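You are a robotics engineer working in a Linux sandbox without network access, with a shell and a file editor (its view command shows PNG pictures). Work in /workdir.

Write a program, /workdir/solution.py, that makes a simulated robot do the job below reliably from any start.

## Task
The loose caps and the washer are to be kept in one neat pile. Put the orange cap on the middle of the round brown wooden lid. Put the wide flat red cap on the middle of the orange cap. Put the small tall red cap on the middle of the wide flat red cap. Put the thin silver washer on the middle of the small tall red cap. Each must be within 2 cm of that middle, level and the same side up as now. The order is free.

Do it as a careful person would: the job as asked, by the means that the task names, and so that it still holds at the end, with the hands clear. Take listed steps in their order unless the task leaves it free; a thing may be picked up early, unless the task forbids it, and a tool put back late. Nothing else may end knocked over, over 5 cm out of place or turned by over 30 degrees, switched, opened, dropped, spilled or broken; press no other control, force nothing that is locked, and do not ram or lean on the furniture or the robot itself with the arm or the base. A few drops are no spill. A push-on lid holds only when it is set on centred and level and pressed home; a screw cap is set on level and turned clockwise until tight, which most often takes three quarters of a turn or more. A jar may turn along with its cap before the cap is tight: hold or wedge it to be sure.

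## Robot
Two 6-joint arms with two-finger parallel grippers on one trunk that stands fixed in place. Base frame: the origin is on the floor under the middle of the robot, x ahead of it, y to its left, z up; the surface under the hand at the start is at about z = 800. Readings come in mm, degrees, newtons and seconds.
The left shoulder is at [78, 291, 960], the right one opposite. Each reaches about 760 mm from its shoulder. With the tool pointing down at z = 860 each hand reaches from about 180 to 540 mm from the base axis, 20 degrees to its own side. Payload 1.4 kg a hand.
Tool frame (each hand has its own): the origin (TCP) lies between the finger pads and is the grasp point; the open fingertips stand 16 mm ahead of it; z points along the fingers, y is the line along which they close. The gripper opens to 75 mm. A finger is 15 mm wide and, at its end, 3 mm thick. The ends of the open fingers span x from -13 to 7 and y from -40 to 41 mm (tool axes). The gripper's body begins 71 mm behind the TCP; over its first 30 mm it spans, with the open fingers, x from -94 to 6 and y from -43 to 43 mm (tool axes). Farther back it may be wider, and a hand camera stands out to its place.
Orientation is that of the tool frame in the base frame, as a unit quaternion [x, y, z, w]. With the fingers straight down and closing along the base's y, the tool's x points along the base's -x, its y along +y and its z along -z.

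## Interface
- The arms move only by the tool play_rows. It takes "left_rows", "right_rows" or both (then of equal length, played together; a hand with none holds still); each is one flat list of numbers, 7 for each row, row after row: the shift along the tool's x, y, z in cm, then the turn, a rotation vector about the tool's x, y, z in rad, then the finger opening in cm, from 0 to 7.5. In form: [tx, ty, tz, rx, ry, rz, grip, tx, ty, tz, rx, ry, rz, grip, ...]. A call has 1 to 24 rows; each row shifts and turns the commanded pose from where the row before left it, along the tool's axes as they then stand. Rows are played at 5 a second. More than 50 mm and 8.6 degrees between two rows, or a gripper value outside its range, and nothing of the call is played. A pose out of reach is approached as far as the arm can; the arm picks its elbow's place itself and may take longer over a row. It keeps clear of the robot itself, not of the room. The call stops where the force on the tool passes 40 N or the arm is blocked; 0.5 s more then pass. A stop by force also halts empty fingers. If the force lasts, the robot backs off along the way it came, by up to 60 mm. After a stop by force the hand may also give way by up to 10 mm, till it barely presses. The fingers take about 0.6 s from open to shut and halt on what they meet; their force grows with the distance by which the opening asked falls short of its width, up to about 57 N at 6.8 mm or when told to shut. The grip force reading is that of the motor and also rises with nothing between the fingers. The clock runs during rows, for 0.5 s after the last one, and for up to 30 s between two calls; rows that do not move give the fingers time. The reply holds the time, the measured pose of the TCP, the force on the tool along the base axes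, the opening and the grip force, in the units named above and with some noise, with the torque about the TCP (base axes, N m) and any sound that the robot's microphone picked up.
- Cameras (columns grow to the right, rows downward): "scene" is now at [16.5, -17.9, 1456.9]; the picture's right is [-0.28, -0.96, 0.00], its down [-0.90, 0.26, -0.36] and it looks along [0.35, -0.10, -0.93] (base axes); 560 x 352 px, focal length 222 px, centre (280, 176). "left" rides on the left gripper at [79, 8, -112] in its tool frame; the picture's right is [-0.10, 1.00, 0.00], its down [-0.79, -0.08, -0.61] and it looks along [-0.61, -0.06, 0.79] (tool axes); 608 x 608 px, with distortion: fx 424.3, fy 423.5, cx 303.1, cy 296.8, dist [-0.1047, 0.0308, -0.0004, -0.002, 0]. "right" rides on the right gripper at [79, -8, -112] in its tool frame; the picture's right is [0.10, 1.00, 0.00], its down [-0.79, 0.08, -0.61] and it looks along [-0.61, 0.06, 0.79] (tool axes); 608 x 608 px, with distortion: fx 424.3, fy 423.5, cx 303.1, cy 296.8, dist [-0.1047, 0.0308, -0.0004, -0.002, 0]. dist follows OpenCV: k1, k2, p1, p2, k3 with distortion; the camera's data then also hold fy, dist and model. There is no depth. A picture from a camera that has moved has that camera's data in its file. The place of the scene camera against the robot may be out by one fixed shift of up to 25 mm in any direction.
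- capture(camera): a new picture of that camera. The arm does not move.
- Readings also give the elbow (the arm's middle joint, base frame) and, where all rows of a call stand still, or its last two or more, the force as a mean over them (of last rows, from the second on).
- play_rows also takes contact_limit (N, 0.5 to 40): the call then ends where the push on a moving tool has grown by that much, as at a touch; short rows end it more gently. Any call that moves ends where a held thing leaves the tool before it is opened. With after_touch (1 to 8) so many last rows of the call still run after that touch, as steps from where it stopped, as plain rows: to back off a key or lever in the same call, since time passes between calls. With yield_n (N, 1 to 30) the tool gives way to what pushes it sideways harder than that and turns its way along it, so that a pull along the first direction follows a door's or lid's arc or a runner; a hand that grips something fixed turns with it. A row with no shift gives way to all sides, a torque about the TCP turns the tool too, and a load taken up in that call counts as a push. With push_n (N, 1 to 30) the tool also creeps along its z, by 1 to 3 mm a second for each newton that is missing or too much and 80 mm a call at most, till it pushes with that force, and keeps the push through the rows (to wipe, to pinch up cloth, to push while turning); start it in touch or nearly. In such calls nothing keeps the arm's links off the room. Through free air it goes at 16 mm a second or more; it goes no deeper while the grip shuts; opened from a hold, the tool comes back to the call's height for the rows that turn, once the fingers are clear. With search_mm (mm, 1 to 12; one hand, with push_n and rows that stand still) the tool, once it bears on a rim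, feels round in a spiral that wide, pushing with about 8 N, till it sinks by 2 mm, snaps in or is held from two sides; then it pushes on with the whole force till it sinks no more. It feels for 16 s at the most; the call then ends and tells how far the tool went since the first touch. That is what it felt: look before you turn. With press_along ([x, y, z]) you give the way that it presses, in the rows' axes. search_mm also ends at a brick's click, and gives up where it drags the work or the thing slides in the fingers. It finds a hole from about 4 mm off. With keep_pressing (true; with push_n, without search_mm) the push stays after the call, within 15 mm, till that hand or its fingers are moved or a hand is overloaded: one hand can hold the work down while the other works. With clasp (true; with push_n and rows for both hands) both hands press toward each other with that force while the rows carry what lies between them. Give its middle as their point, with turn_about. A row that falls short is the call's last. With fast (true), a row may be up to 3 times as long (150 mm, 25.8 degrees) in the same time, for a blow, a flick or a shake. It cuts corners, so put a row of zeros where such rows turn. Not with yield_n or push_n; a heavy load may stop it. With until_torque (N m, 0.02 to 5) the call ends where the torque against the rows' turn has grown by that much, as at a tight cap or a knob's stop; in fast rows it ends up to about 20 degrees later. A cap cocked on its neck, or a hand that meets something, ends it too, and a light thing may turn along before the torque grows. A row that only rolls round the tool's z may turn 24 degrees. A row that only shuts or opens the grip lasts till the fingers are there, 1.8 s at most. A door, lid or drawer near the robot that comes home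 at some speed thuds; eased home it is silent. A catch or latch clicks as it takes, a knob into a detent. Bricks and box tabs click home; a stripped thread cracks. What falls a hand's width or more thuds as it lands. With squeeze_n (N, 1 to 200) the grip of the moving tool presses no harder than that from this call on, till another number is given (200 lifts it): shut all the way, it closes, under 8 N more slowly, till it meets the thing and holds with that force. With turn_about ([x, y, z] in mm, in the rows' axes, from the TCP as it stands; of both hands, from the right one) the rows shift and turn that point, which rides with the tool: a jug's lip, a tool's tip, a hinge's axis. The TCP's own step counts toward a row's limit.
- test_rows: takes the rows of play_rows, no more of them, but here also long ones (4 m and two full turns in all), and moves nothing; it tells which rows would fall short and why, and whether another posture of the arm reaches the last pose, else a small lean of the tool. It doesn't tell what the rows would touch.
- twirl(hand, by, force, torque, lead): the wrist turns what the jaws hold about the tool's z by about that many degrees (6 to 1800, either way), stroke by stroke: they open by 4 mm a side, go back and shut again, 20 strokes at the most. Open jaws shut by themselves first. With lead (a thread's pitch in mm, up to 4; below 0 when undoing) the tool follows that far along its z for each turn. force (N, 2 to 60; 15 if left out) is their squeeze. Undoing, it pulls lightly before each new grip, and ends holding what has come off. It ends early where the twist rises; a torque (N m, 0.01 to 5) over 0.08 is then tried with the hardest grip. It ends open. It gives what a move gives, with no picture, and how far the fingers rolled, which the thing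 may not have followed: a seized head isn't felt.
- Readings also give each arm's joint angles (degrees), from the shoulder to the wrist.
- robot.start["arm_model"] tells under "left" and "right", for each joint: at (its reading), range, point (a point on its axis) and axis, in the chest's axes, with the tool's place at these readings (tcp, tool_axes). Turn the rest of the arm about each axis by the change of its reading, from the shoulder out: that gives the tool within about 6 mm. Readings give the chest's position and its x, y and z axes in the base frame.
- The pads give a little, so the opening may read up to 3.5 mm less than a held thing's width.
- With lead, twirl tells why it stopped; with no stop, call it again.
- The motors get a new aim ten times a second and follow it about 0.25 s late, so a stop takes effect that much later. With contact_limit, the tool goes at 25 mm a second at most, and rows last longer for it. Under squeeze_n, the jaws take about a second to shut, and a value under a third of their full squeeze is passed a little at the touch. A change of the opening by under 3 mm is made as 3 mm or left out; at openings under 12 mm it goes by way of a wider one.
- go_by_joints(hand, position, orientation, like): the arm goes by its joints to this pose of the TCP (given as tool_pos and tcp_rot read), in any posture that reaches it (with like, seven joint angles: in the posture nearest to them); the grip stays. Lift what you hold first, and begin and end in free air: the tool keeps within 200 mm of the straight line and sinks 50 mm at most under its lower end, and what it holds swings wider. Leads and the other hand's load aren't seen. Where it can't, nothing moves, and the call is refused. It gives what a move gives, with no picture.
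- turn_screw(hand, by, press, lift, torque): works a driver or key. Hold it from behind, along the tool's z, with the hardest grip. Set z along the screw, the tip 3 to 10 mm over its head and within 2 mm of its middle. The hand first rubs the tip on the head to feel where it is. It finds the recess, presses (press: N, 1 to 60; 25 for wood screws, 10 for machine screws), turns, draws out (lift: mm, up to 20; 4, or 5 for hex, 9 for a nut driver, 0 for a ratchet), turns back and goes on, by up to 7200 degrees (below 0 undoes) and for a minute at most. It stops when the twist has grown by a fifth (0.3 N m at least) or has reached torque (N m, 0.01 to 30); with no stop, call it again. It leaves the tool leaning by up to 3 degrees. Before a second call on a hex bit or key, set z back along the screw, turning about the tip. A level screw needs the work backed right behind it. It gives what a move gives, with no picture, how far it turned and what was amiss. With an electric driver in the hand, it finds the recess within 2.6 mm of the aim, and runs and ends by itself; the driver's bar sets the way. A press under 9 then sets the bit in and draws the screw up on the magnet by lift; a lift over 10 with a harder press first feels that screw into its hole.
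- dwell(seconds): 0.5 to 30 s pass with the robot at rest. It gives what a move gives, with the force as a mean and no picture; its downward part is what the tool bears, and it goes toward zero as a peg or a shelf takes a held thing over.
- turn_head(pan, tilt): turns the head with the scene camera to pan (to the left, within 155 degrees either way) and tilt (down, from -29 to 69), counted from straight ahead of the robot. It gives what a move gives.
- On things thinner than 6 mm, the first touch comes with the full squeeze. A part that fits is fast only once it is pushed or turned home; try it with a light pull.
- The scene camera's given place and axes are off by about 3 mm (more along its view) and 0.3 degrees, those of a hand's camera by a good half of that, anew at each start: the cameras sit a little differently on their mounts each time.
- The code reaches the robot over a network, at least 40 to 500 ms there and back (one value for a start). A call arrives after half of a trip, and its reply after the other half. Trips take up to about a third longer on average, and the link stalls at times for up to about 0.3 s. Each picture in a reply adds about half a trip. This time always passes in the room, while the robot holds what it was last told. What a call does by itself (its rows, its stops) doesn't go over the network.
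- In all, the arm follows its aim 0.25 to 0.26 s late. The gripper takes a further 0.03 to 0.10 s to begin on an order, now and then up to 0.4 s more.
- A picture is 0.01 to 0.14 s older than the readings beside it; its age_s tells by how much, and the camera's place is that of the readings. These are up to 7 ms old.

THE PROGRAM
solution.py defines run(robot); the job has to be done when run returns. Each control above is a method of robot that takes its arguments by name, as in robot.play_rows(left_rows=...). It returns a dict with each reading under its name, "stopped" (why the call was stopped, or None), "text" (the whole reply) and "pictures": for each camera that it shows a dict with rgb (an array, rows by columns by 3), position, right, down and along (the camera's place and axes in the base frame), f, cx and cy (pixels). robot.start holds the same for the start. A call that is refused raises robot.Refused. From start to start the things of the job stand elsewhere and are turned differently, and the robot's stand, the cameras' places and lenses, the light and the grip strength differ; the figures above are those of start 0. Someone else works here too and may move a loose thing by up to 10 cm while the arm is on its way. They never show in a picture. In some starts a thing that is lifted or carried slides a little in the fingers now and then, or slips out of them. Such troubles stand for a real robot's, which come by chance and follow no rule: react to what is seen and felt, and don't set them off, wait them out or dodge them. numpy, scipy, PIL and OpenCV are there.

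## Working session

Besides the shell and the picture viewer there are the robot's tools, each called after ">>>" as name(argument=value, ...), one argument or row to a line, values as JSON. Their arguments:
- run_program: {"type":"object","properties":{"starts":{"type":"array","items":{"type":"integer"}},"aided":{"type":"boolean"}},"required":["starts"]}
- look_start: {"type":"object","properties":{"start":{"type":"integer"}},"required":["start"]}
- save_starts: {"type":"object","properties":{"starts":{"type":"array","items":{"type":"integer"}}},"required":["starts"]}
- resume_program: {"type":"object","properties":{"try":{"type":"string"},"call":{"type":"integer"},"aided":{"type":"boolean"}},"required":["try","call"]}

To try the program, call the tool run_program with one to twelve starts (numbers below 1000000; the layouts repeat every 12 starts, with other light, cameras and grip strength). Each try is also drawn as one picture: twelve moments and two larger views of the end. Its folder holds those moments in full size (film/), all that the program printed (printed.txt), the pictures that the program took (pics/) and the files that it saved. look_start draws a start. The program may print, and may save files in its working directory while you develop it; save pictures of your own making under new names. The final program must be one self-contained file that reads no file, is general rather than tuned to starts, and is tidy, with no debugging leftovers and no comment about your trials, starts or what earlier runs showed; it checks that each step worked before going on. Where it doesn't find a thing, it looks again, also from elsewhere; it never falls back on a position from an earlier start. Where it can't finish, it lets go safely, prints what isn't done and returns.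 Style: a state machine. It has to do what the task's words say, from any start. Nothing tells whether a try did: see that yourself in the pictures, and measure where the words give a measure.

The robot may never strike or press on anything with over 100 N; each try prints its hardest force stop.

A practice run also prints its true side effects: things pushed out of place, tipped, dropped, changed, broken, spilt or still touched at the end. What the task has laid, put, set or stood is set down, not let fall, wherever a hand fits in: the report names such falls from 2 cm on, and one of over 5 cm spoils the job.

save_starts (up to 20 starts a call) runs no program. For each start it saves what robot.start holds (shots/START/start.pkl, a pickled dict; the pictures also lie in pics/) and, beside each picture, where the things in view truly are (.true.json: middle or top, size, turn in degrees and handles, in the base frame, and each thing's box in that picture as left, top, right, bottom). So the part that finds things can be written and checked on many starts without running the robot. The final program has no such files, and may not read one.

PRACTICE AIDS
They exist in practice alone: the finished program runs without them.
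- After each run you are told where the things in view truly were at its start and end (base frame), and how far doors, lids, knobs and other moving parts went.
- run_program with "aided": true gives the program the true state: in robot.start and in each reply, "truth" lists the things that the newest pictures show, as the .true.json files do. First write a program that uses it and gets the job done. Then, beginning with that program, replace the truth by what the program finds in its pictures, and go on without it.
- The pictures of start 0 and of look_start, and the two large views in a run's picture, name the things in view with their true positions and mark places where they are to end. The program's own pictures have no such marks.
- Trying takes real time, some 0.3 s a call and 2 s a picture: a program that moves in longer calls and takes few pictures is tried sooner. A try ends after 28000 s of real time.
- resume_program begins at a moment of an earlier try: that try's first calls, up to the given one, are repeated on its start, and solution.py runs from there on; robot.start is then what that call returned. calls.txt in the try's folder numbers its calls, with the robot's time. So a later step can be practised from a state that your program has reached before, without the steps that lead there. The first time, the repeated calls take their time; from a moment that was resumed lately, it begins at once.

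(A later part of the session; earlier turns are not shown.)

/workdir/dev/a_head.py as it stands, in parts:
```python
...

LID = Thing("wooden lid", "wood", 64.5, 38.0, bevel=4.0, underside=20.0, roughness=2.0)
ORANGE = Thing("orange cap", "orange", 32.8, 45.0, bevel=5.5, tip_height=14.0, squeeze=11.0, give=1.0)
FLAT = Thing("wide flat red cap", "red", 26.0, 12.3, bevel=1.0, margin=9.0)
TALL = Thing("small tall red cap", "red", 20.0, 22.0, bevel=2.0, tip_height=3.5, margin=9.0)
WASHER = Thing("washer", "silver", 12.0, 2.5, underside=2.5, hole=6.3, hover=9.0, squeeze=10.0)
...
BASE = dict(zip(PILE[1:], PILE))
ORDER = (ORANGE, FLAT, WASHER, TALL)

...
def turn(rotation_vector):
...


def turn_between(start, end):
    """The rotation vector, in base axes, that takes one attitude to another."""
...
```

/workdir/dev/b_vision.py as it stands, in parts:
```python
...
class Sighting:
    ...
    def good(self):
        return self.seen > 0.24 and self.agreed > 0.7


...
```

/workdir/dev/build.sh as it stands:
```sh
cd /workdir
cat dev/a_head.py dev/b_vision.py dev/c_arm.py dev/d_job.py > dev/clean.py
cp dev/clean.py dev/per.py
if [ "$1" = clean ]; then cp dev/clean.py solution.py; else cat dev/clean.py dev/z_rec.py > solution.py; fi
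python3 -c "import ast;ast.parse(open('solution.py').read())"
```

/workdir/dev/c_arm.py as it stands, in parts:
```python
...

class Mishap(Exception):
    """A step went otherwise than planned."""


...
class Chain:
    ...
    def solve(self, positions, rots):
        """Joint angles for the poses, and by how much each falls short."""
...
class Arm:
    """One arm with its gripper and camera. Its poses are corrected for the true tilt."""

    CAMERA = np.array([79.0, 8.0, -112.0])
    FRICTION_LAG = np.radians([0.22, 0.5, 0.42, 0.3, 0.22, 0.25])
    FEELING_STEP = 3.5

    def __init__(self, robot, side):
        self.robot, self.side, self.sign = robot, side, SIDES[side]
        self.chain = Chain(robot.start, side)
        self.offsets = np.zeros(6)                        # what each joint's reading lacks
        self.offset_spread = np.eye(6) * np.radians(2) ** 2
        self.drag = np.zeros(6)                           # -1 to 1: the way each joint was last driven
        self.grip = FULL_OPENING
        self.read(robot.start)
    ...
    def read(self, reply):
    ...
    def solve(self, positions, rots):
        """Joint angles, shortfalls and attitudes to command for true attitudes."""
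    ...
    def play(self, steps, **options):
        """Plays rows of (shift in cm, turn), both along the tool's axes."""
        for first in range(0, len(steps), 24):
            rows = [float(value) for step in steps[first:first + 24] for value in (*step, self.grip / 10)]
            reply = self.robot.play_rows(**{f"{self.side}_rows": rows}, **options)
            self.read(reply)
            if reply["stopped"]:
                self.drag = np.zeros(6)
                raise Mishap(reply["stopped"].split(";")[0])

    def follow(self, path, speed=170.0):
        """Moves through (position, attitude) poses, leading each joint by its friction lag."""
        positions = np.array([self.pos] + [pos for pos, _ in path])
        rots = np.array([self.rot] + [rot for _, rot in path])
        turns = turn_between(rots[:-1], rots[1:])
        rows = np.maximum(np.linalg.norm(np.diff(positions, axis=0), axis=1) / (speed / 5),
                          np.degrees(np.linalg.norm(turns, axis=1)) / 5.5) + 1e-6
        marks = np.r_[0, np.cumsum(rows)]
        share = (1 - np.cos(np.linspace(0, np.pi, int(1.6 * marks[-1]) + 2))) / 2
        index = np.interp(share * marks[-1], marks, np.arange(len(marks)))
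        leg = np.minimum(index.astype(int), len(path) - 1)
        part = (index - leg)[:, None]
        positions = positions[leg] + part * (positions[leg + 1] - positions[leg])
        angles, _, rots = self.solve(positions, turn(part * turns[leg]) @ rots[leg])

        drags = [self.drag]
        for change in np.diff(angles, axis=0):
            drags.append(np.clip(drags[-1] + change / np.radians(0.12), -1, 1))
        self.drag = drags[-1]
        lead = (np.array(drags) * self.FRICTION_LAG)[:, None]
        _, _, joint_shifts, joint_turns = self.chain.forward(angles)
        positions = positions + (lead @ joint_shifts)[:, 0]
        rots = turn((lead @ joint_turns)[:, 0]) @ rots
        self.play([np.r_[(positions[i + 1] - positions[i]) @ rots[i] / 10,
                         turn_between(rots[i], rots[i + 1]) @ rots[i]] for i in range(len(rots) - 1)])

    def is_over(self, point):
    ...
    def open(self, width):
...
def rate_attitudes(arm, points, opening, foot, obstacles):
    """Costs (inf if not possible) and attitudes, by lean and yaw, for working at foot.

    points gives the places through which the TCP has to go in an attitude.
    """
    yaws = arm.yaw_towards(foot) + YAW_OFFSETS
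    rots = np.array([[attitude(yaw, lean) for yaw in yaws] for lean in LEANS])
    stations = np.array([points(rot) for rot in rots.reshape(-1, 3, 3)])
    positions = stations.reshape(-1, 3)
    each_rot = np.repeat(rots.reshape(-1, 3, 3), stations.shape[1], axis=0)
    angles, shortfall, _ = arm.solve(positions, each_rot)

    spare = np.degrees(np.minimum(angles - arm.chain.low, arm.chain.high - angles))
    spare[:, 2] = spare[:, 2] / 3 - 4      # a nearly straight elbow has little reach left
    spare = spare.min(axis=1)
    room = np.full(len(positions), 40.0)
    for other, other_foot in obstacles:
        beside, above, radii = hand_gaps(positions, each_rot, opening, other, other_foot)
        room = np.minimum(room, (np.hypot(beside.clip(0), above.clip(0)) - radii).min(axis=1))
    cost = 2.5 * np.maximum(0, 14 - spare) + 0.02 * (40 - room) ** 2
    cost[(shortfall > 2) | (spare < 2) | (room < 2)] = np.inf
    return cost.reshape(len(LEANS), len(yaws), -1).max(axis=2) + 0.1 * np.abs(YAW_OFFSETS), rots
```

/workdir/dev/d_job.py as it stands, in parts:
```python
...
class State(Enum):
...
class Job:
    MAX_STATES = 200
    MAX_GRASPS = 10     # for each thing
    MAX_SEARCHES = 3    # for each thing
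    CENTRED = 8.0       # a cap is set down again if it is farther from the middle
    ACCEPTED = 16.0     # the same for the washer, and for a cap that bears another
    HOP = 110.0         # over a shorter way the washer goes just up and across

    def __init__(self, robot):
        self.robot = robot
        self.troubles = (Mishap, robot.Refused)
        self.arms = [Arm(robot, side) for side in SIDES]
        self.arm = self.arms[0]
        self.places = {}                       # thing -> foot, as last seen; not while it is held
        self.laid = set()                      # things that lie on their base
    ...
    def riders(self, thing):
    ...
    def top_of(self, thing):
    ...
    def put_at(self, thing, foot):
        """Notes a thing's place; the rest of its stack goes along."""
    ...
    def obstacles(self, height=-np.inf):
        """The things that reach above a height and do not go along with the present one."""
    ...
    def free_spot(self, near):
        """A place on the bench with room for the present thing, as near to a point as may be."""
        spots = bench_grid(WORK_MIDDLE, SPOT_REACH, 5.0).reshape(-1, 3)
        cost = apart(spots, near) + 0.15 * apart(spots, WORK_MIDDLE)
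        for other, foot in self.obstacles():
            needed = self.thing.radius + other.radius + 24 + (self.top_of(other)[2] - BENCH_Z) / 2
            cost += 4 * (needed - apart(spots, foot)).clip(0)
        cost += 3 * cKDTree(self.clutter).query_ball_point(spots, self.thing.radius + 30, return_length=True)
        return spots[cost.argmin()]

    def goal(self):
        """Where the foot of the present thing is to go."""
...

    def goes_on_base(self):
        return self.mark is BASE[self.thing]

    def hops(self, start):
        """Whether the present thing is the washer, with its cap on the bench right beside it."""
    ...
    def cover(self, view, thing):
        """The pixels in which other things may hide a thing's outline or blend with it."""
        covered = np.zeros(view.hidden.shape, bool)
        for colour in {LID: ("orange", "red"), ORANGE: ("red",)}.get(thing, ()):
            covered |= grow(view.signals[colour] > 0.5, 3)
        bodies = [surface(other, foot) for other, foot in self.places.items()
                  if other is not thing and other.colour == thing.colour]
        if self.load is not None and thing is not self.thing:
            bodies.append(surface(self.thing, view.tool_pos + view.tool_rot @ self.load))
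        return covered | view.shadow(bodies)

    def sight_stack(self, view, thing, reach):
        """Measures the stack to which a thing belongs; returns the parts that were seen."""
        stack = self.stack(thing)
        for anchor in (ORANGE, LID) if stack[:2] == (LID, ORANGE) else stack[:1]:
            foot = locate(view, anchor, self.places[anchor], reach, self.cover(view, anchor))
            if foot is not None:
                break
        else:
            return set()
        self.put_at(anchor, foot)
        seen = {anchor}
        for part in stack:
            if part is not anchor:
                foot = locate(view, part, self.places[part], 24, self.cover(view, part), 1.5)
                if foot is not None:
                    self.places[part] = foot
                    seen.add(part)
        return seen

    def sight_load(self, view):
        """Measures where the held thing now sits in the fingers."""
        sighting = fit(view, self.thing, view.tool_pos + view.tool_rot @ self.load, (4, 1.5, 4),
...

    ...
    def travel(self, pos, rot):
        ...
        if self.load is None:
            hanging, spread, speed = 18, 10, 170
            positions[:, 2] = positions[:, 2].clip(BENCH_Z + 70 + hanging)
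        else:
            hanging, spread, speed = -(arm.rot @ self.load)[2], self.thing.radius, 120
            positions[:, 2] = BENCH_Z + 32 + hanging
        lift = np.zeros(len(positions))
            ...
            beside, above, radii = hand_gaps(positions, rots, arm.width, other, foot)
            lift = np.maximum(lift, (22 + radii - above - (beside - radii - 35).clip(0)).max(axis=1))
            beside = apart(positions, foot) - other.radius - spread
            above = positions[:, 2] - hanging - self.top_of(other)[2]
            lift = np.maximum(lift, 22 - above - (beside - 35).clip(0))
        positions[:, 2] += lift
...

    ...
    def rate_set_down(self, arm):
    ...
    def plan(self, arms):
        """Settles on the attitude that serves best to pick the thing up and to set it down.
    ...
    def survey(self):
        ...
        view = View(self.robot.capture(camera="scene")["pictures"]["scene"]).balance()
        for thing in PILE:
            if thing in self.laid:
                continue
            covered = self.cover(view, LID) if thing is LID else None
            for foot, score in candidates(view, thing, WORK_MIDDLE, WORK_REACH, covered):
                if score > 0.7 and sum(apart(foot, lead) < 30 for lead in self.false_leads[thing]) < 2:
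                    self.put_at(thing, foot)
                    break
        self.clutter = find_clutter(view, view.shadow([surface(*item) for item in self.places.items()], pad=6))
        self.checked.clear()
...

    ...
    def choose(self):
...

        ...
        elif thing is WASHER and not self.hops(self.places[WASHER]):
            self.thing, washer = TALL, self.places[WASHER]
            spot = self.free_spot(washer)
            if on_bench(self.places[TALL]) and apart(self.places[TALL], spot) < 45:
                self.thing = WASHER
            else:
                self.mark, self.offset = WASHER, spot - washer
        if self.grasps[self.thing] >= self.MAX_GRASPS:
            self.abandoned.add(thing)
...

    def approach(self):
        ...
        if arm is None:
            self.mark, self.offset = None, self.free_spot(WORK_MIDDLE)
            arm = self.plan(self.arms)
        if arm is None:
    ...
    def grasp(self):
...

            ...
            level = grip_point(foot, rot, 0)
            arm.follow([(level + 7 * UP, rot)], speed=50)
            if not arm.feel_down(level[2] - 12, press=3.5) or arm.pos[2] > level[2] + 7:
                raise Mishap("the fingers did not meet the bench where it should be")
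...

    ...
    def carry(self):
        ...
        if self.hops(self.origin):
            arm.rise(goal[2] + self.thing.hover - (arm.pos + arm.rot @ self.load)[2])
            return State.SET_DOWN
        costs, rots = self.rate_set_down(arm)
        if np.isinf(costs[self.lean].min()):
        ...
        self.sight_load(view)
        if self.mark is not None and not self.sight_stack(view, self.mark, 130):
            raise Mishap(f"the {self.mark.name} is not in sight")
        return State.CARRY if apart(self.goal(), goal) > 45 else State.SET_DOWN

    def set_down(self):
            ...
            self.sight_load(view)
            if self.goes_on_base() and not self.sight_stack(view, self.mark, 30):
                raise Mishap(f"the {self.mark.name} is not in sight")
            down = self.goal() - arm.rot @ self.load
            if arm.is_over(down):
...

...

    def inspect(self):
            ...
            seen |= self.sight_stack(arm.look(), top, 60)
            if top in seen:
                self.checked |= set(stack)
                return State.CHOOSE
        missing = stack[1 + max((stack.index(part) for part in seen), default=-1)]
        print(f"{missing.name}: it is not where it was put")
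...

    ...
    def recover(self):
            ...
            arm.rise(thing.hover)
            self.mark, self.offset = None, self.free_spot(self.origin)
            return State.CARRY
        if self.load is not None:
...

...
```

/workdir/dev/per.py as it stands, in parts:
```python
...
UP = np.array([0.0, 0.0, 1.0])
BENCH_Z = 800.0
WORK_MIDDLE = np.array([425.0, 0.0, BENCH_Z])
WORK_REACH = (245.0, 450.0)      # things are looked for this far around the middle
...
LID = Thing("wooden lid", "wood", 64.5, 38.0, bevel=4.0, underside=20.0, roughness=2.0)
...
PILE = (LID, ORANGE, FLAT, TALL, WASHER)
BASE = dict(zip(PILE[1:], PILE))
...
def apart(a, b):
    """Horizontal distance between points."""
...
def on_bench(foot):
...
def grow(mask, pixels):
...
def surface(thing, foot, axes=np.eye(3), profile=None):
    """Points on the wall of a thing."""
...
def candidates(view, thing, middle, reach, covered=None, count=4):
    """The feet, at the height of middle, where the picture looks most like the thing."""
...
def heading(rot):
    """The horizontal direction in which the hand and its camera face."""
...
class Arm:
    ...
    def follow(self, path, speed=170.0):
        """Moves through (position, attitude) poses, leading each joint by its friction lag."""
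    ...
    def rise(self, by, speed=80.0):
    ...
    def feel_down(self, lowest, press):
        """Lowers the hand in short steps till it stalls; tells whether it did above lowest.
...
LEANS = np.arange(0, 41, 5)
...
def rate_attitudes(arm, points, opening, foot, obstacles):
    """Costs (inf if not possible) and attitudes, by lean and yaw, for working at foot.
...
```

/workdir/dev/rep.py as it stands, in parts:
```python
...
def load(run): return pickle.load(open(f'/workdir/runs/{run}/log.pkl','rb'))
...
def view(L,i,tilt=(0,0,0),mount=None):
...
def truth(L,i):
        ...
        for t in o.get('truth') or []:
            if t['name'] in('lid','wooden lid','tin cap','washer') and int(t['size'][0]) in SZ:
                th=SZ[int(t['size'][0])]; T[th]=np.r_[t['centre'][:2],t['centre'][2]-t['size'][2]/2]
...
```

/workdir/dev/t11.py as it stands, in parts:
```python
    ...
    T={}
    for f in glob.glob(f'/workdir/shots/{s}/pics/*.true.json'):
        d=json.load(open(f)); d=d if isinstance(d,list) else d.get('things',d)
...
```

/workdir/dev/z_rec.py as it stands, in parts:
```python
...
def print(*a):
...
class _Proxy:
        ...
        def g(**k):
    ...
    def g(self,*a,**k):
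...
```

View /tmp/m.png

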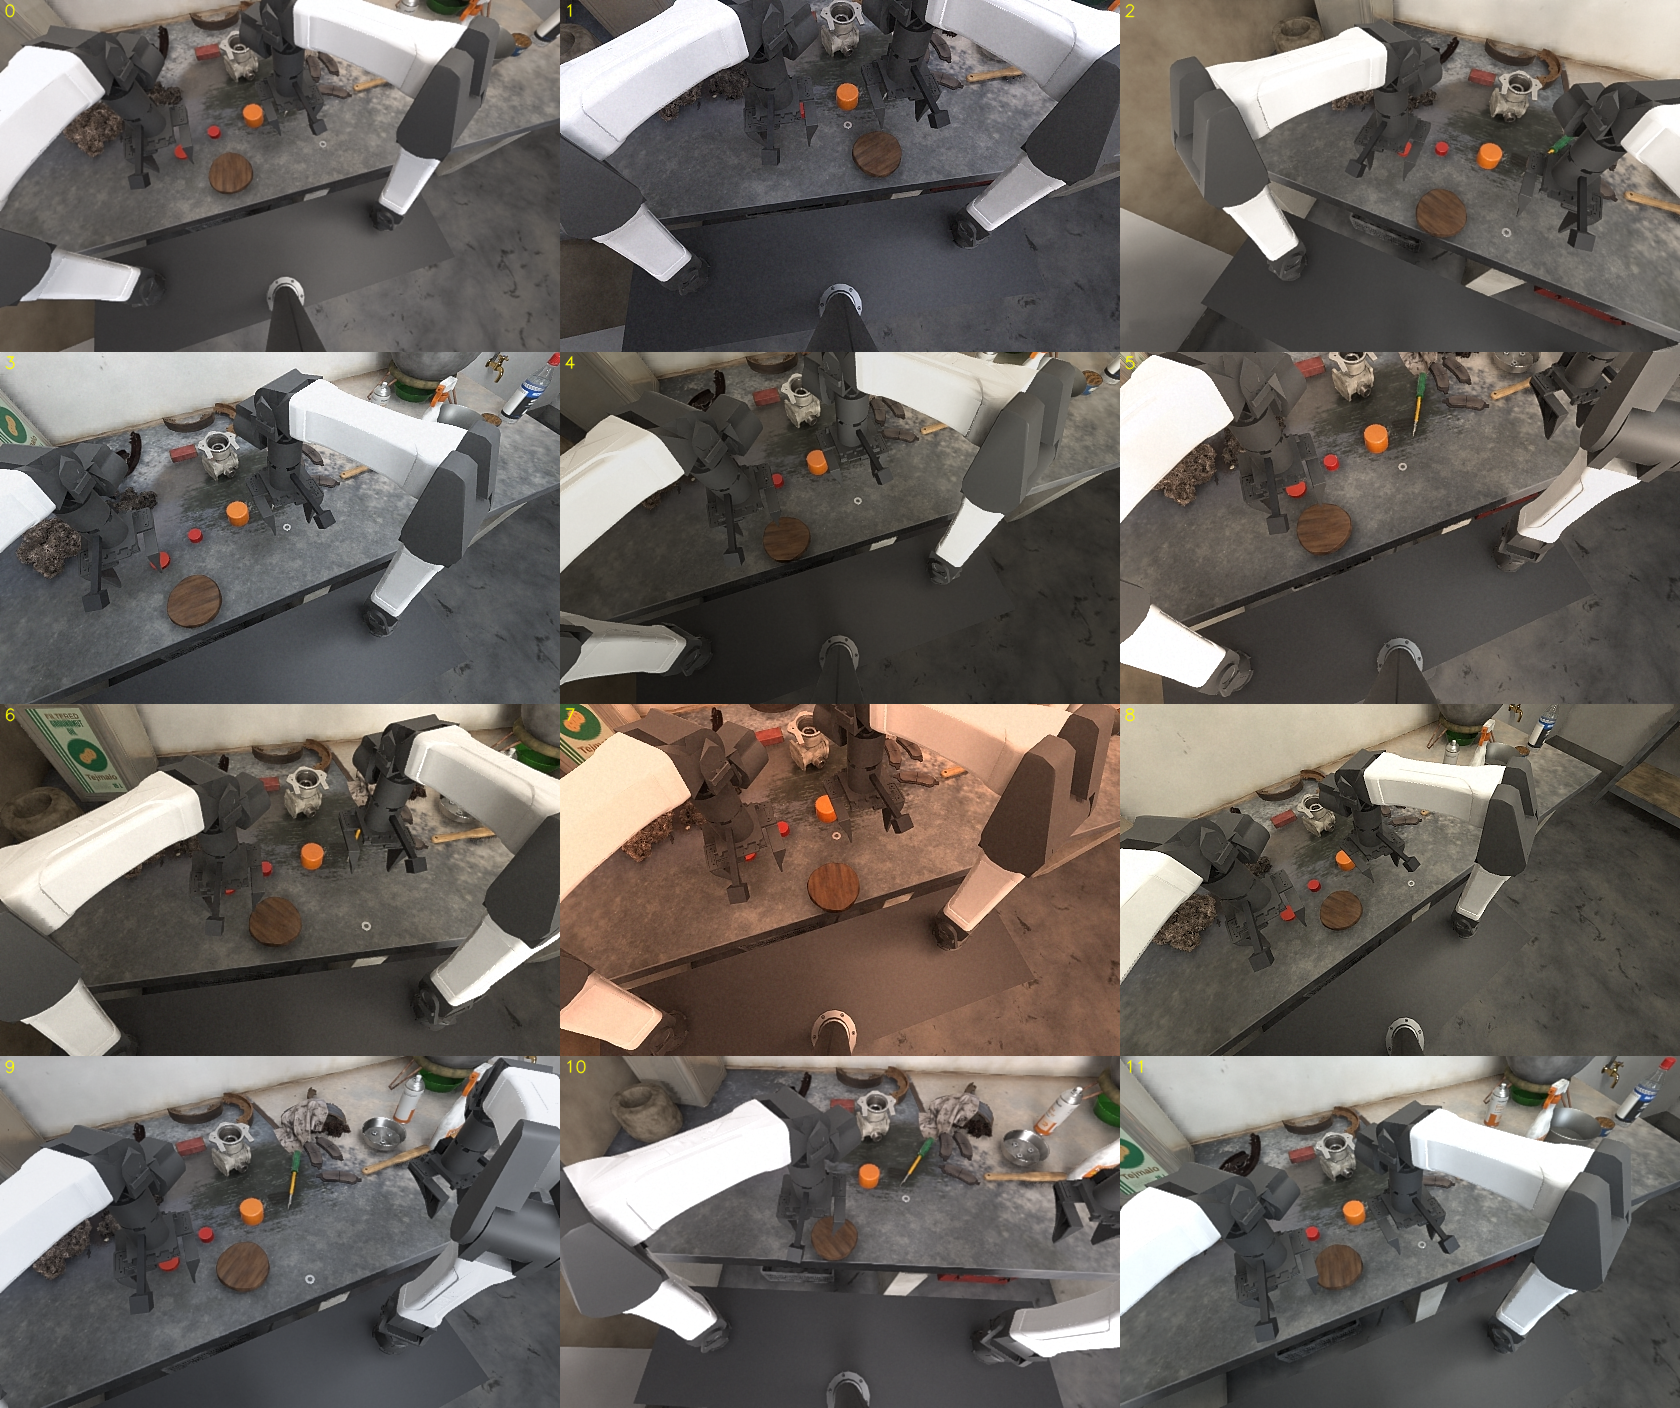

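```bash
cd /workdir; mkdir -p dev/v2; cp dev/[a-d]_*.py dev/v2/; python3 - <<'E'
import re
def sub(f,a,b):
    s=open(f).read(); assert s.count(a)==1,(f,a,s.count(a)); open(f,'w').write(s.replace(a,b))
A='dev/a_head.py'; B='dev/b_vision.py'; C='dev/c_arm.py'; D='dev/d_job.py'
sub(A,'underside=20.0, roughness=2.0','underside=10.0, roughness=2.0')
sub(A,'"red", 20.0, 22.0, bevel=2.0','"red", 19.65, 21.9, bevel=2.2')
sub(A,'ORDER = (ORANGE, FLAT, WASHER, TALL)','ORDER = (WASHER, ORANGE, FLAT, TALL)')
sub(B,'self.seen > 0.24','self.seen > 0.2')

sub(C,'''        """Plays rows of (shift in cm, turn), both along the tool's axes."""
        for first in range(0, len(steps), 24):
            rows = [float(value) for step in steps[first:first + 24] for value in (*step, self.grip / 10)]
            reply = self.robot.play_rows(**{f"{self.side}_rows": rows}, **options)
            self.read(reply)
            if reply["stopped"]:
                self.drag = np.zeros(6)
                raise Mishap(reply["stopped"].split(";")[0])
''','''        """Plays rows of (shift in cm, turn), both along the tool's axes."""
        rows = [float(value) for step in steps for value in (*step, self.grip / 10)]
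        reply = self.robot.play_rows(**{f"{self.side}_rows": rows}, **options)
        self.read(reply)
        if reply["stopped"]:
            self.drag = np.zeros(6)
            raise Mishap(reply["stopped"].split(";")[0])
''')
sub(C,'''        angles, _, rots = self.solve(positions, turn(part * turns[leg]) @ rots[leg])
''','''        angles, shortfall, rots = self.solve(positions, turn(part * turns[leg]) @ rots[leg])
        if (shortfall.max() > shortfall[0] + 8
                or angles[:, ELBOW].min() < min(self.STRETCHED, angles[0, ELBOW] - 0.1)):
            raise Mishap("the way there is out of reach")
''')
sub(C,'''        self.play([np.r_[(positions[i + 1] - positions[i]) @ rots[i] / 10,
                         turn_between(rots[i], rots[i + 1]) @ rots[i]] for i in range(len(rots) - 1)])
''','''        steps = [np.r_[(positions[i + 1] - positions[i]) @ rots[i] / 10,
                       turn_between(rots[i], rots[i + 1]) @ rots[i]] for i in range(len(rots) - 1)]
        for first in range(0, len(steps), self.MAX_ROWS):
            last = min(first + self.MAX_ROWS, len(steps))
            self.play(steps[first:last])
            if np.linalg.norm(self.pos - positions[last]) > 25:
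                raise Mishap("the arm did not get where it was sent")
''')
sub(C,'''    FEELING_STEP = 3.5
''','''    STRETCHED = np.radians(22)      # the elbow's bend near the end of the reach
    FEELING_STEP = 3.5
    MAX_ROWS = 24
''')
sub(C,'''class Mishap(Exception):''','''ELBOW = 2   # its place among the joints


class Mishap(Exception):''')
sub(C,'''    spare[:, 2] = spare[:, 2] / 3 - 4      # a nearly straight elbow has little reach left
    spare = spare.min(axis=1)
    room = np.full(len(positions), 40.0)
''','''    spare[:, ELBOW] = (spare[:, ELBOW] - 30) / 1.7      # a nearly straight elbow has little reach left
    spare = spare.min(axis=1)
    room = np.full(len(positions), 60.0)
''')
sub(C,'0.02 * (40 - room) ** 2','0.012 * (60 - room) ** 2')
E
python3 - <<'E'
import pickle,numpy as np
st=pickle.load(open('/workdir/shots/0/start.pkl','rb')); print(st['arm_model']['left']['range'],st['arm_model']['left']['at'])
E
```

```text
[[-148.0, 173.0], [-88.0, 118.0], [0.0, 0.0], [2.0, 175.0], [-88.0, 88.0], [2.0, 178.0], [-118.0, 118.0]] [26.74, 8.18, 0.0, 90.84, 80.87, 90.02, 26.59]
```

```bash
cd /workdir; python3 - <<'E'
def sub(f,a,b):
    s=open(f).read(); assert s.count(a)==1,(f,a,s.count(a)); open(f,'w').write(s.replace(a,b))
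D='dev/d_job.py'
sub(D,'24 + (self.top_of(other)[2] - BENCH_Z) / 2','24 + 0.9 * (self.top_of(other)[2] - BENCH_Z)')
sub(D,'''        bodies = [surface(other, foot) for other, foot in self.places.items()
                  if other is not thing and other.colour == thing.colour]
''','''        bodies = [surface(other, foot) for other, foot in self.places.items()
                  if other is not thing and other.colour == thing.colour]
        if thing is TALL and WASHER in self.laid and WASHER in self.places:
            bodies.append(surface(WASHER, self.places[WASHER]))
''')
sub(D,'''        for part in stack:
            if part is not anchor:''','''        for part in reversed(stack):
            if part is not anchor:''')
sub(D,'''            hanging, spread, speed = 18, 10, 170
''','''            hanging, spread, clear, speed = 18, 10, 45, 170
''')
sub(D,'''            hanging, spread, speed = -(arm.rot @ self.load)[2], self.thing.radius, 120
''','''            hanging, spread, clear, speed = -(arm.rot @ self.load)[2], self.thing.radius, 30, 120
''')
sub(D,'(22 + radii - above - (beside - radii - 35).clip(0))','(clear + radii - above - (beside - radii - 45).clip(0))')
sub(D,'22 - above - (beside - 35).clip(0))','clear - above - (beside - 45).clip(0))')
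sub(D,'''            arm.follow([(level + 7 * UP, rot)], speed=50)
            if not arm.feel_down(level[2] - 12, press=3.5) or arm.pos[2] > level[2] + 7:''',
'''            arm.follow([(level + 9 * UP, rot)], speed=50)
            if not arm.feel_down(level[2] - 14, press=3.5) or arm.pos[2] > level[2] + 11:''')
sub(D,'''            arm.rise(goal[2] + self.thing.hover - (arm.pos + arm.rot @ self.load)[2])
            return State.SET_DOWN
''','''            self.places[TALL][2] = self.origin[2]
            arm.rise((self.goal() - arm.pos - arm.rot @ self.load)[2] + self.thing.hover)
            return State.SET_DOWN
''')
sub(D,'''        if self.mark is not None and not self.sight_stack(view, self.mark, 130):
            raise Mishap(f"the {self.mark.name} is not in sight")
        return State.CARRY if apart(self.goal(), goal) > 45 else State.SET_DOWN
''','''        if self.mark is not None:
            self.sight_mark(view, 130)
        if apart(self.goal(), goal) < 45:
            return State.SET_DOWN
        if not self.goes_on_base():
            self.aim_beside(self.mark)
        return State.CARRY
''')
sub(D,'''            if self.goes_on_base() and not self.sight_stack(view, self.mark, 30):
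                raise Mishap(f"the {self.mark.name} is not in sight")
''','''            if self.goes_on_base() and not self.sight_stack(view, self.mark, 30):
                raise Mishap(f"the {self.mark.name} is not in sight")
''')
sub(D,'''    def sight_load(self, view):''','''    def sight_mark(self, view, reach):
        if self.mark not in self.sight_stack(view, self.mark, reach):
            self.checked.discard(self.mark)
            raise Mishap(f"the {self.mark.name} is not in sight")

    def sight_load(self, view):''')
sub(D,'''    def goes_on_base(self):''','''    def aim_beside(self, other):
        self.mark, self.offset = other, self.free_spot(self.places[other]) - self.places[other]
        self.offset[2] = 0

    def goes_on_base(self):''')
sub(D,'''            self.thing, washer = TALL, self.places[WASHER]
            spot = self.free_spot(washer)
            if on_bench(self.places[TALL]) and apart(self.places[TALL], spot) < 45:
                self.thing = WASHER
            else:
                self.mark, self.offset = WASHER, spot - washer
''','''            self.thing = TALL
            self.aim_beside(WASHER)
            if on_bench(self.places[TALL]) and apart(self.places[TALL], self.goal()) < 45:
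                self.thing, self.mark, self.offset = WASHER, TALL, TALL.height * UP
''')
sub(D,'''            if top in seen:
                self.checked |= set(stack)
                return State.CHOOSE
''','''            if seen == set(stack):
                break
        if top in seen:
            self.checked |= set(stack)
            return State.CHOOSE
''')
E
sed -n '/def choose/,/def approach/p' dev/d_job.py
```

```text
    def choose(self):
        unchecked = [thing for thing in PILE if thing in self.laid - self.checked]
        if unchecked:
            self.thing = self.stack(unchecked[0])[-1]
            return State.INSPECT
        waiting = [thing for thing in ORDER
                   if not self.is_done(thing) and not {thing, BASE[thing]} & self.abandoned]
        if not waiting:
            return State.FINISH
        thing = waiting[0]
        for self.thing in (BASE[thing], thing):
            if self.thing not in self.places:
                return State.SEARCH

        self.mark, self.offset = BASE[thing], BASE[thing].height * UP
        in_the_way = [rider for rider in self.riders(thing) if rider is not WASHER]
        if in_the_way:
            self.thing = in_the_way[-1]
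            self.mark, self.offset = None, self.free_spot(self.places[thing])
        elif thing is WASHER and not self.hops(self.places[WASHER]):
            self.thing = TALL
            self.aim_beside(WASHER)
            if on_bench(self.places[TALL]) and apart(self.places[TALL], self.goal()) < 45:
                self.thing, self.mark, self.offset = WASHER, TALL, TALL.height * UP
        if self.grasps[self.thing] >= self.MAX_GRASPS:
            self.abandoned.add(thing)
            return State.CHOOSE
        return State.APPROACH

    def approach(self):
```

```bash
cd /workdir; python3 - <<'E'
def sub(f,a,b):
    s=open(f).read(); assert s.count(a)==1,(f,a,s.count(a)); open(f,'w').write(s.replace(a,b))
D='dev/d_job.py'
sub(D,'''    def sight_mark(self, view, reach):
        if self.mark not in self.sight_stack(view, self.mark, reach):
            self.checked.discard(self.mark)
            raise Mishap(f"the {self.mark.name} is not in sight")

''','')
sub(D,'''        if self.mark is not None:
            self.sight_mark(view, 130)
''','''        if self.mark is not None and self.mark not in self.sight_stack(view, self.mark, 130):
            raise Mishap(f"the {self.mark.name} is not in sight")
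''')
sub(D,'''        self.mark, self.offset = BASE[thing], BASE[thing].height * UP
        in_the_way = [rider for rider in self.riders(thing) if rider is not WASHER]
        if in_the_way:
            self.thing = in_the_way[-1]
            self.mark, self.offset = None, self.free_spot(self.places[thing])
        elif thing is WASHER and not self.hops(self.places[WASHER]):
            self.thing = TALL
            self.aim_beside(WASHER)
            if on_bench(self.places[TALL]) and apart(self.places[TALL], self.goal()) < 45:
                self.thing, self.mark, self.offset = WASHER, TALL, TALL.height * UP
''','''        self.aim_on_base(thing)
        in_the_way = [rider for rider in self.riders(thing) if rider is not WASHER]
        if in_the_way:
            self.aim_at_bench(in_the_way[-1], self.places[thing])
        elif thing is WASHER and on_bench(self.places[WASHER]):
            self.aim_beside(TALL, WASHER)
            way = apart(self.places[TALL], self.places[WASHER])
            if on_bench(self.places[TALL]) and way < np.linalg.norm(self.offset) + 25:
                self.aim_on_base(WASHER)
''')
sub(D,'''    def aim_beside(self, other):
        self.mark, self.offset = other, self.free_spot(self.places[other]) - self.places[other]
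        self.offset[2] = 0
''','''    def aim_on_base(self, thing):
        self.thing, self.mark, self.offset = thing, BASE[thing], BASE[thing].height * UP

    def aim_beside(self, thing, other):
        self.thing, self.mark = thing, other
        self.offset = (self.free_spot(self.places[other]) - self.places[other]) * (1, 1, 0)

    def aim_at_bench(self, thing, near):
        self.thing, self.mark = thing, None
        self.offset = self.free_spot(near)
''')
sub(D,'self.aim_beside(self.mark)','self.aim_beside(self.thing, self.mark)')
sub(D,'            self.mark, self.offset = None, self.free_spot(WORK_MIDDLE)\n','            self.aim_at_bench(thing, WORK_MIDDLE)\n')
sub(D,'            self.mark, self.offset = None, self.free_spot(self.origin)\n','            self.aim_at_bench(thing, self.origin)\n')
sub(D,'HOP = 110.0 ','HOP = 125.0 ')
E
sh dev/build.sh
cat > dev/t20.py <<'E'
"""offline: walk through the plan of each layout"""
from rep import *
import json,glob
def layout(s):
    T={}
    for f in glob.glob(f'/workdir/shots/{s}/pics/*.true.json'):
        d=json.load(open(f)); d=d if isinstance(d,list) else d.get('things',d)
        for t in d:
            if t['name'] in('lid','wooden lid','tin cap','washer') and int(t['size'][0]) in SZ:
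                T[SZ[int(t['size'][0])]]=np.r_[t['centre'][:2],800.]
    return T
for s in range(12):
    L=load(f'009_start{100+(s-100)%12}')
    i=[i for i,(n,k,o) in enumerate(L) if n=='capture' and k['camera']=='scene'][0]
    class R:
        Refused=RuntimeError; start=L[0][2]
        def turn_head(s,**k): pass
        def capture(s,**k): return L[i][2]
    j=Job(R()); j.park=lambda a:None; j.survey(); print(s,*[j.places[t][:2].round() for t in PILE])
    for _ in range(9):
        j.checked=set(PILE)
        if j.choose() is not State.APPROACH: break
        th=j.thing; arm=j.plan(j.arms); note=''
        if arm is None: j.aim_at_bench(th,WORK_MIDDLE); arm=j.plan(j.arms); note='RELAY'
        if arm is None: print('   NONE',th.name); break
        foot=j.places[th]; pick,_=rate_attitudes(arm,partial(pick_points,th,foot,sign=arm.sign),th.opening,foot,j.obstacles(foot[2]))
        pl,_=j.rate_set_down(arm); g=j.goal()
        print(f'    {th.name[:10]:10} {arm.side:5} lean {LEANS[j.lean]:2} yaw {np.degrees(np.arctan2(*heading(j.rot)[1::-1])):4.0f} pick {pick[j.lean].min():3.0f} place {pl[j.lean].min():3.0f} way {apart(foot,g):4.0f} ->',g.round(),note)
        j.put_at(th,g)
        if j.goes_on_base(): j.laid.add(th)
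E
cd dev; time python3 t20.py
```

```text
0 [309.  75.] [495. -39.] [435. 213.] [474. 102.] [ 336. -236.]
    small tall left  lean 35 yaw  -41 pick   9 place   2 way  308 -> [ 350. -180.  800.] 
    washer     right lean  0 yaw   73 pick  28 place   0 way   58 -> [ 350. -180.  822.] 
    orange cap right lean 20 yaw   31 pick   0 place   0 way  218 -> [309.  75. 838.] 
    wide flat  left  lean  0 yaw   17 pick   3 place   2 way  187 -> [309.  75. 883.] 
    small tall right lean 15 yaw   22 pick   5 place   0 way  258 -> [309.  75. 895.] 
1 [ 321. -150.] [525. -99.] [462. 156.] [504.  45.] [438. -86.]
    small tall left  lean 25 yaw  -30 pick   0 place   8 way  113 -> [420. -30. 800.] 
    washer     right lean  5 yaw  -15 pick  30 place   5 way   59 -> [420. -30. 822.] 
    orange cap right lean 20 yaw   23 pick   2 place   7 way  210 -> [ 321. -150.  838.] 
    wide flat  left  lean 25 yaw  -20 pick   0 place   2 way  337 -> [ 321. -150.  883.] 
    small tall right lean  5 yaw   -8 pick   9 place   0 way  156 -> [ 321. -150.  895.] 
2 [339.  33.] [576. -45.] [513. 210.] [555.  99.] [ 362. -146.]
    small tall left  lean 25 yaw  -22 pick   0 place  13 way  252 -> [ 400. -100.  800.] 
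    washer     right lean  0 yaw   42 pick  24 place   3 way   60 -> [ 400. -100.  822.] 
    orange cap right lean 30 yaw   26 pick   9 place   0 way  250 -> [339.  33. 838.] 
    wide flat  left  lean 10 yaw  -11 pick   0 place   0 way  248 -> [339.  33. 883.] 
    small tall right lean 15 yaw   90 pick   8 place   0 way  146 -> [339.  33. 895.] Traceback (most recent call last):
  File "/workdir/dev/t20.py", line 19, in <module>
    j=Job(R()); j.park=lambda a:None; j.survey(); print(s,*[j.places[t][:2].round() for t in PILE])
                                                            ~~~~~~~~^^^
KeyError: Thing(name='small tall red cap', colour='red', radius=19.65, height=21.9, bevel=2.2, underside=0.0, hole=0.0, roughness=0.15, tip_height=3.5, hover=14.0, margin=9.0, squeeze=18.0, give=0.2)

real	0m24.072s
user	0m21.463s
sys	0m0.617s
```

```bash
cd /workdir/dev; cat > t21.py <<'E'
from rep import *
import glob,os
for run in sorted(glob.glob('/workdir/runs/*/log.pkl')):
    run=run.split('/')[-2]
    if run<(sys.argv[1] if len(sys.argv)>1 else '007'): continue
    L=load(run)
    ii=[i for i,(n,k,o) in enumerate(L) if n=='capture' and k['camera']=='scene']
    if not ii: continue
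    v=view(L,ii[0]); out=[]
    for th in PILE:
        cov=(grow(v.signals['orange']>.5,3)|grow(v.signals['red']>.5,3)) if th is LID else None
        out.append(' '.join(f'{s:.2f}@{f[0]:.0f},{f[1]:.0f}' for f,s in candidates(v,th,WORK_MIDDLE,WORK_REACH,cov)[:2]))
    print(run[4:],' | '.join(out[1:]))
E
python3 t21.py
```

```text
start0 0.85@492,-60 | 0.85@432,195 0.57@477,81 | 0.75@474,84 0.52@432,189 | 0.90@334,-258
start1 0.93@513,-102 | 0.89@450,150 0.57@495,36 | 0.83@492,39 0.51@450,144 | 1.00@426,-90 0.80@594,366
start2 0.90@549,-51 | 0.86@492,201 0.61@537,90 | 0.79@531,90 0.50@492,195 | 0.96@340,-150 0.37@580,-96
start3 0.90@510,-93 | 0.87@453,162 0.52@495,45 | 0.81@492,48 0.54@447,165 | 1.00@416,-220 0.42@648,196
start10 0.87@549,-66 | 0.86@492,186 0.60@534,75 | 0.77@531,75 0.52@486,189 | 0.97@482,-188 0.48@228,38
start11 0.87@555,-87 | 0.88@495,168 0.55@543,54 | 0.79@537,54 0.52@489,171 | 0.92@376,-244 0.45@588,-132
start4 0.87@495,-96 | 0.86@435,159 0.58@480,45 | 0.74@474,45 0.46@429,165 | 1.00@330,-178 0.49@596,364
start5 0.88@519,-156 | 0.90@459,96 0.61@504,-15 | 0.82@501,-15 0.52@456,90 | 1.00@416,-196 0.58@586,410
start6 0.91@513,-165 | 0.91@453,87 0.61@498,-27 | 0.82@495,-24 0.54@453,81 | 1.00@286,-270 0.58@612,292
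start7 0.85@495,-135 | 0.90@435,117 0.47@480,3 | 0.80@477,6 0.53@435,114 | 0.92@414,-138 0.56@598,326
start8 0.85@498,-165 | 0.82@438,90 0.50@483,-24 | 0.73@480,-21 0.46@435,96 | 1.00@282,-302 0.55@648,304
start9 0.92@516,-141 | 0.94@456,114 0.57@501,0 | 0.83@498,3 0.52@453,108 | 1.00@272,-212 0.52@600,330
start100 0.84@519,-96 | 0.84@459,156 0.56@504,48 | 0.73@498,45 0.49@453,159 | 0.99@356,-180 0.38@662,436
start101 0.86@492,-150 | 0.85@432,105 0.54@477,-12 | 0.74@474,-9 0.48@429,108 | 1.00@390,-190 0.57@592,398
start102 0.83@498,-168 | 0.79@438,84 0.62@483,-27 | 0.69@477,-27 0.44@432,90 | 0.90@268,-270 0.34@612,144
start103 0.86@516,-141 | 0.89@456,111 0.56@501,-3 | 0.80@498,0 0.52@456,105 | 1.00@434,-142 0.48@598,184
start104 0.92@495,-150 | 0.91@435,102 0.56@480,-9 | 0.87@477,-9 0.52@429,108 | 1.00@282,-290 0.38@598,396
start105 0.86@513,-159 | 0.92@453,93 0.54@498,-21 | 0.81@495,-18 0.53@450,87 | 1.00@268,-230 0.63@576,358
start106 0.92@546,-45 | 0.85@483,210 0.61@531,99 | 0.78@525,96 0.48@483,204 | 1.00@476,-168 0.40@206,166
start107 0.83@549,-93 | 0.83@492,162 0.58@537,51 | 0.72@531,51 0.46@489,156 | 0.95@370,-246 0.36@618,430
start108 0.84@495,-39 | 0.82@435,213 0.64@480,102 | 0.71@474,102 0.45@435,204 | 1.00@336,-236
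start109 0.90@525,-99 | 0.86@462,156 0.63@507,45 | 0.78@504,45 0.49@462,150 | 0.97@438,-86 0.46@554,-144
start110 0.92@576,-45 | 0.90@513,210 0.65@558,99 | 0.78@555,99 0.51@507,213 | 0.92@362,-146 0.40@568,-98
start111 0.85@513,-102 | 0.80@453,150 0.47@495,33 | 0.70@492,36 0.49@450,141 | 0.94@418,-230 0.32@542,-148
start100 0.83@519,-96 | 0.84@459,156 0.57@504,45 | 0.73@501,45 0.48@459,150 | 1.00@356,-180 0.51@602,394
start103 0.89@516,-141 | 0.88@456,111 0.60@501,0 | 0.81@498,0 0.52@456,105 | 0.95@434,-142 0.53@586,402
start108 0.86@495,-39 | 0.83@435,213 0.63@480,102 | 0.72@474,102 0.46@429,216 | 1.00@336,-236 0.31@596,280
start110 0.91@573,-45 | 0.89@513,210 0.67@558,99 | 0.77@555,99 0.52@507,213 | 0.92@362,-146 0.46@606,-88
start0 0.83@492,-60 | 0.85@432,195 0.51@477,81 | 0.75@474,84 0.55@426,195 | 0.86@334,-258 0.33@630,232
start1 0.93@513,-102 | 0.89@450,150 0.55@495,36 | 0.83@492,39 0.50@450,144 | 0.99@428,-90 0.56@556,430
start10 0.87@549,-66 | 0.86@492,186 0.63@534,75 | 0.77@531,75 0.50@486,189 | 1.00@482,-188 0.41@228,38
start2 0.88@549,-51 | 0.86@492,201 0.59@534,90 | 0.81@531,90 0.52@486,204 | 0.95@340,-150 0.42@216,214
start6 0.91@516,-168 | 0.91@456,87 0.59@498,-24 | 0.83@495,-24 0.53@450,90 | 1.00@286,-270 0.60@646,242
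start9 0.92@516,-141 | 0.94@456,114 0.54@501,0 | 0.84@498,3 0.52@453,108 | 1.00@272,-212 0.40@668,316
```

```bash
cd /workdir; python3 - <<'E'
def sub(f,a,b):
    s=open(f).read(); assert s.count(a)==1,(f,a,s.count(a)); open(f,'w').write(s.replace(a,b))
D='dev/d_job.py'
sub(D,'''        for thing in PILE:
            if thing in self.laid:
                continue
            covered = self.cover(view, LID) if thing is LID else None
            for foot, score in candidates(view, thing, WORK_MIDDLE, WORK_REACH, covered):
                if score > 0.7 and sum(apart(foot, lead) < 30 for lead in self.false_leads[thing]) < 2:
                    self.put_at(thing, foot)
                    break
''','''        leads = [(score, thing, foot) for thing in PILE if thing not in self.laid
                 for foot, score in candidates(view, thing, WORK_MIDDLE, WORK_REACH,
                                               self.cover(view, LID) if thing is LID else None)
                 if score > (0.75 if thing is WASHER else 0.57)]
        found = {}
        for _, thing, foot in sorted(leads, key=lambda lead: -lead[0]):
            refuted = sum(apart(foot, place) < 30 for place in self.false_leads[thing]) > 1
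            taken = any(other.colour == thing.colour and apart(foot, place) < 20 for other, place in found.items())
            if not (thing in found or refuted or taken):
                found[thing] = foot
                self.put_at(thing, foot)
''')
E
sh dev/build.sh; cd dev; time python3 t20.py
```

```text
0 [309.  75.] [495. -39.] [435. 213.] [474. 102.] [ 336. -236.]
    small tall left  lean 35 yaw  -41 pick   9 place   2 way  308 -> [ 350. -180.  800.] 
    washer     right lean  0 yaw   73 pick  28 place   0 way   58 -> [ 350. -180.  822.] 
    orange cap right lean 20 yaw   31 pick   0 place   0 way  218 -> [309.  75. 838.] 
    wide flat  left  lean  0 yaw   17 pick   3 place   2 way  187 -> [309.  75. 883.] 
    small tall right lean 15 yaw   22 pick   5 place   0 way  258 -> [309.  75. 895.] 
1 [ 321. -150.] [525. -99.] [462. 156.] [504.  45.] [438. -86.]
    small tall left  lean 25 yaw  -30 pick   0 place   8 way  113 -> [420. -30. 800.] 
    washer     right lean  5 yaw  -15 pick  30 place   5 way   59 -> [420. -30. 822.] 
    orange cap right lean 20 yaw   23 pick   2 place   7 way  210 -> [ 321. -150.  838.] 
    wide flat  left  lean 25 yaw  -20 pick   0 place   2 way  337 -> [ 321. -150.  883.] 
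    small tall right lean  5 yaw   -8 pick   9 place   0 way  156 -> [ 321. -150.  895.] 
2 [339.  33.] [576. -45.] [513. 210.] [555.  99.] [ 362. -146.]
    small tall left  lean 25 yaw  -22 pick   0 place  13 way  252 -> [ 400. -100.  800.] 
    washer     right lean  0 yaw   42 pick  24 place   3 way   60 -> [ 400. -100.  822.] 
    orange cap right lean 30 yaw   26 pick   9 place   0 way  250 -> [339.  33. 838.] 
    wide flat  left  lean 10 yaw  -11 pick   0 place   0 way  248 -> [339.  33. 883.] 
    small tall right lean 15 yaw   90 pick   8 place   0 way  146 -> [339.  33. 895.] 
3 [294.  78.] [ 513. -102.] [453. 150.] [492.  36.] [ 418. -230.]
    small tall right lean 25 yaw   38 pick   3 place   4 way  230 -> [ 400. -175.  800.] 
    washer     right lean  0 yaw  -64 pick  17 place   0 way   58 -> [ 400. -175.  822.] 
    orange cap right lean 20 yaw   24 pick   0 place   0 way  283 -> [294.  78. 838.] 
    wide flat  left  lean  5 yaw  -21 pick   0 place   0 way  175 -> [294.  78. 883.] 
    small tall right lean 15 yaw   20 pick   0 place   0 way  274 -> [294.  78. 895.] 
4 [291.  60.] [519. -96.] [459. 156.] [498.  45.] [ 356. -180.]
    small tall right lean 25 yaw   38 pick   8 place   6 way  210 -> [ 375. -125.  800.] 
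    washer     right lean  0 yaw   67 pick  26 place   0 way   58 -> [ 375. -125.  822.] 
    orange cap right lean 20 yaw   24 pick   0 place   0 way  276 -> [291.  60. 838.] 
    wide flat  left  lean  5 yaw  -20 pick   1 place   0 way  193 -> [291.  60. 883.] 
    small tall right lean 10 yaw   29 pick   0 place   3 way  203 -> [291.  60. 895.] 
5 [285.  63.] [ 492. -150.] [432. 105.] [474.  -9.] [ 390. -190.]
    small tall right lean 20 yaw   35 pick   1 place   1 way  163 -> [ 370. -135.  800.] 
    washer     right lean  0 yaw  -42 pick  20 place   3 way   59 -> [ 370. -135.  822.] 
    orange cap right lean 10 yaw  -11 pick   5 place   0 way  297 -> [285.  63. 838.] 
    wide flat  left  lean  5 yaw  -28 pick   2 place   0 way  153 -> [285.  63. 883.] 
    small tall right lean 10 yaw   28 pick   0 place   2 way  215 -> [285.  63. 895.] 
6 [300. -36.] [ 498. -168.] [438.  84.] [477. -27.] [ 268. -270.]
    small tall right lean 15 yaw   18 pick   5 place  31 way  262 -> [ 305. -225.  800.] 
    washer     right lean  0 yaw   38 pick  49 place   1 way   58 -> [ 305. -225.  822.] 
    orange cap right lean 15 yaw   17 pick   0 place   0 way  238 -> [300. -36. 838.] 
    wide flat  left  lean 10 yaw  -30 pick   0 place   0 way  183 -> [300. -36. 883.] 
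    small tall right lean  0 yaw   17 pick   3 place  13 way  189 -> [300. -36. 895.] 
7 [276. -87.] [ 516. -141.] [456. 111.] [498.   0.] [ 434. -142.]
    small tall right lean 20 yaw   19 pick   7 place   9 way  108 -> [420. -75. 800.] 
    washer     right lean  0 yaw    8 pick  30 place   6 way   68 -> [420. -75. 822.] 
    orange cap right lean 15 yaw    4 pick   2 place   1 way  246 -> [276. -87. 838.] 
    wide flat  left  lean 10 yaw  -26 pick   0 place   3 way  268 -> [276. -87. 883.] 
    small tall right lean  0 yaw  -43 pick   9 place   3 way  144 -> [276. -87. 895.] 
8 [333. -39.] [ 495. -150.] [435. 102.] [477.  -9.] [ 282. -290.]
    small tall right lean 15 yaw   20 pick   8 place  28 way  287 -> [ 300. -235.  800.] 
    washer     right lean  0 yaw    3 pick  52 place   3 way   58 -> [ 300. -235.  822.] 
    orange cap right lean 15 yaw   19 pick   0 place   0 way  196 -> [333. -39. 838.] 
    wide flat  left  lean 10 yaw  -28 pick   2 place   0 way  174 -> [333. -39. 883.] 
    small tall right lean  5 yaw   15 pick  13 place   5 way  199 -> [333. -39. 895.] 
9 [357. -81.] [ 513. -159.] [453.  93.] [495. -18.] [ 268. -230.]
    small tall right lean 20 yaw   33 pick   9 place  29 way  264 -> [ 325. -220.  800.] 
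    washer     right lean  0 yaw   19 pick  41 place   6 way   58 -> [ 325. -220.  822.] 
    orange cap right lean 15 yaw   17 pick   0 place   0 way  174 -> [357. -81. 838.] 
    wide flat  left  lean 20 yaw  -28 pick   0 place   0 way  199 -> [357. -81. 883.] 
    small tall right lean  5 yaw   17 pick  16 place   2 way  143 -> [357. -81. 895.] 
10 [315.  57.] [546. -45.] [483. 210.] [525.  96.] [ 476. -168.]
    small tall right lean 40 yaw   55 pick   9 place   3 way  224 -> [ 450. -115.  800.] 
    washer     right lean  0 yaw  -57 pick  16 place   8 way   59 -> [ 450. -115.  822.] 
    orange cap right lean 25 yaw   28 pick   6 place   0 way  253 -> [315.  57. 838.] 
    wide flat  left  lean  5 yaw    3 pick   2 place   0 way  227 -> [315.  57. 883.] 
    small tall right lean 15 yaw   25 pick   0 place   0 way  219 -> [315.  57. 895.] 
11 [384.   6.] [549. -93.] [492. 162.] [531.  51.] [ 370. -246.]
    small tall left  lean 40 yaw  -43 pick  18 place   5 way  282 -> [ 385. -190.  800.] 
    washer     right lean  0 yaw  -80 pick  24 place   0 way   58 -> [ 385. -190.  822.] 
    orange cap right lean 25 yaw   23 pick   0 place   0 way  192 -> [384.   6. 838.] 
    wide flat  left  lean 10 yaw  -18 pick   0 place   0 way  190 -> [384.   6. 883.] 
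    small tall right lean 15 yaw   19 pick   0 place   0 way  196 -> [384.   6. 895.] 
real	1m21.684s
user	1m16.026s
sys	0m0.727s
```

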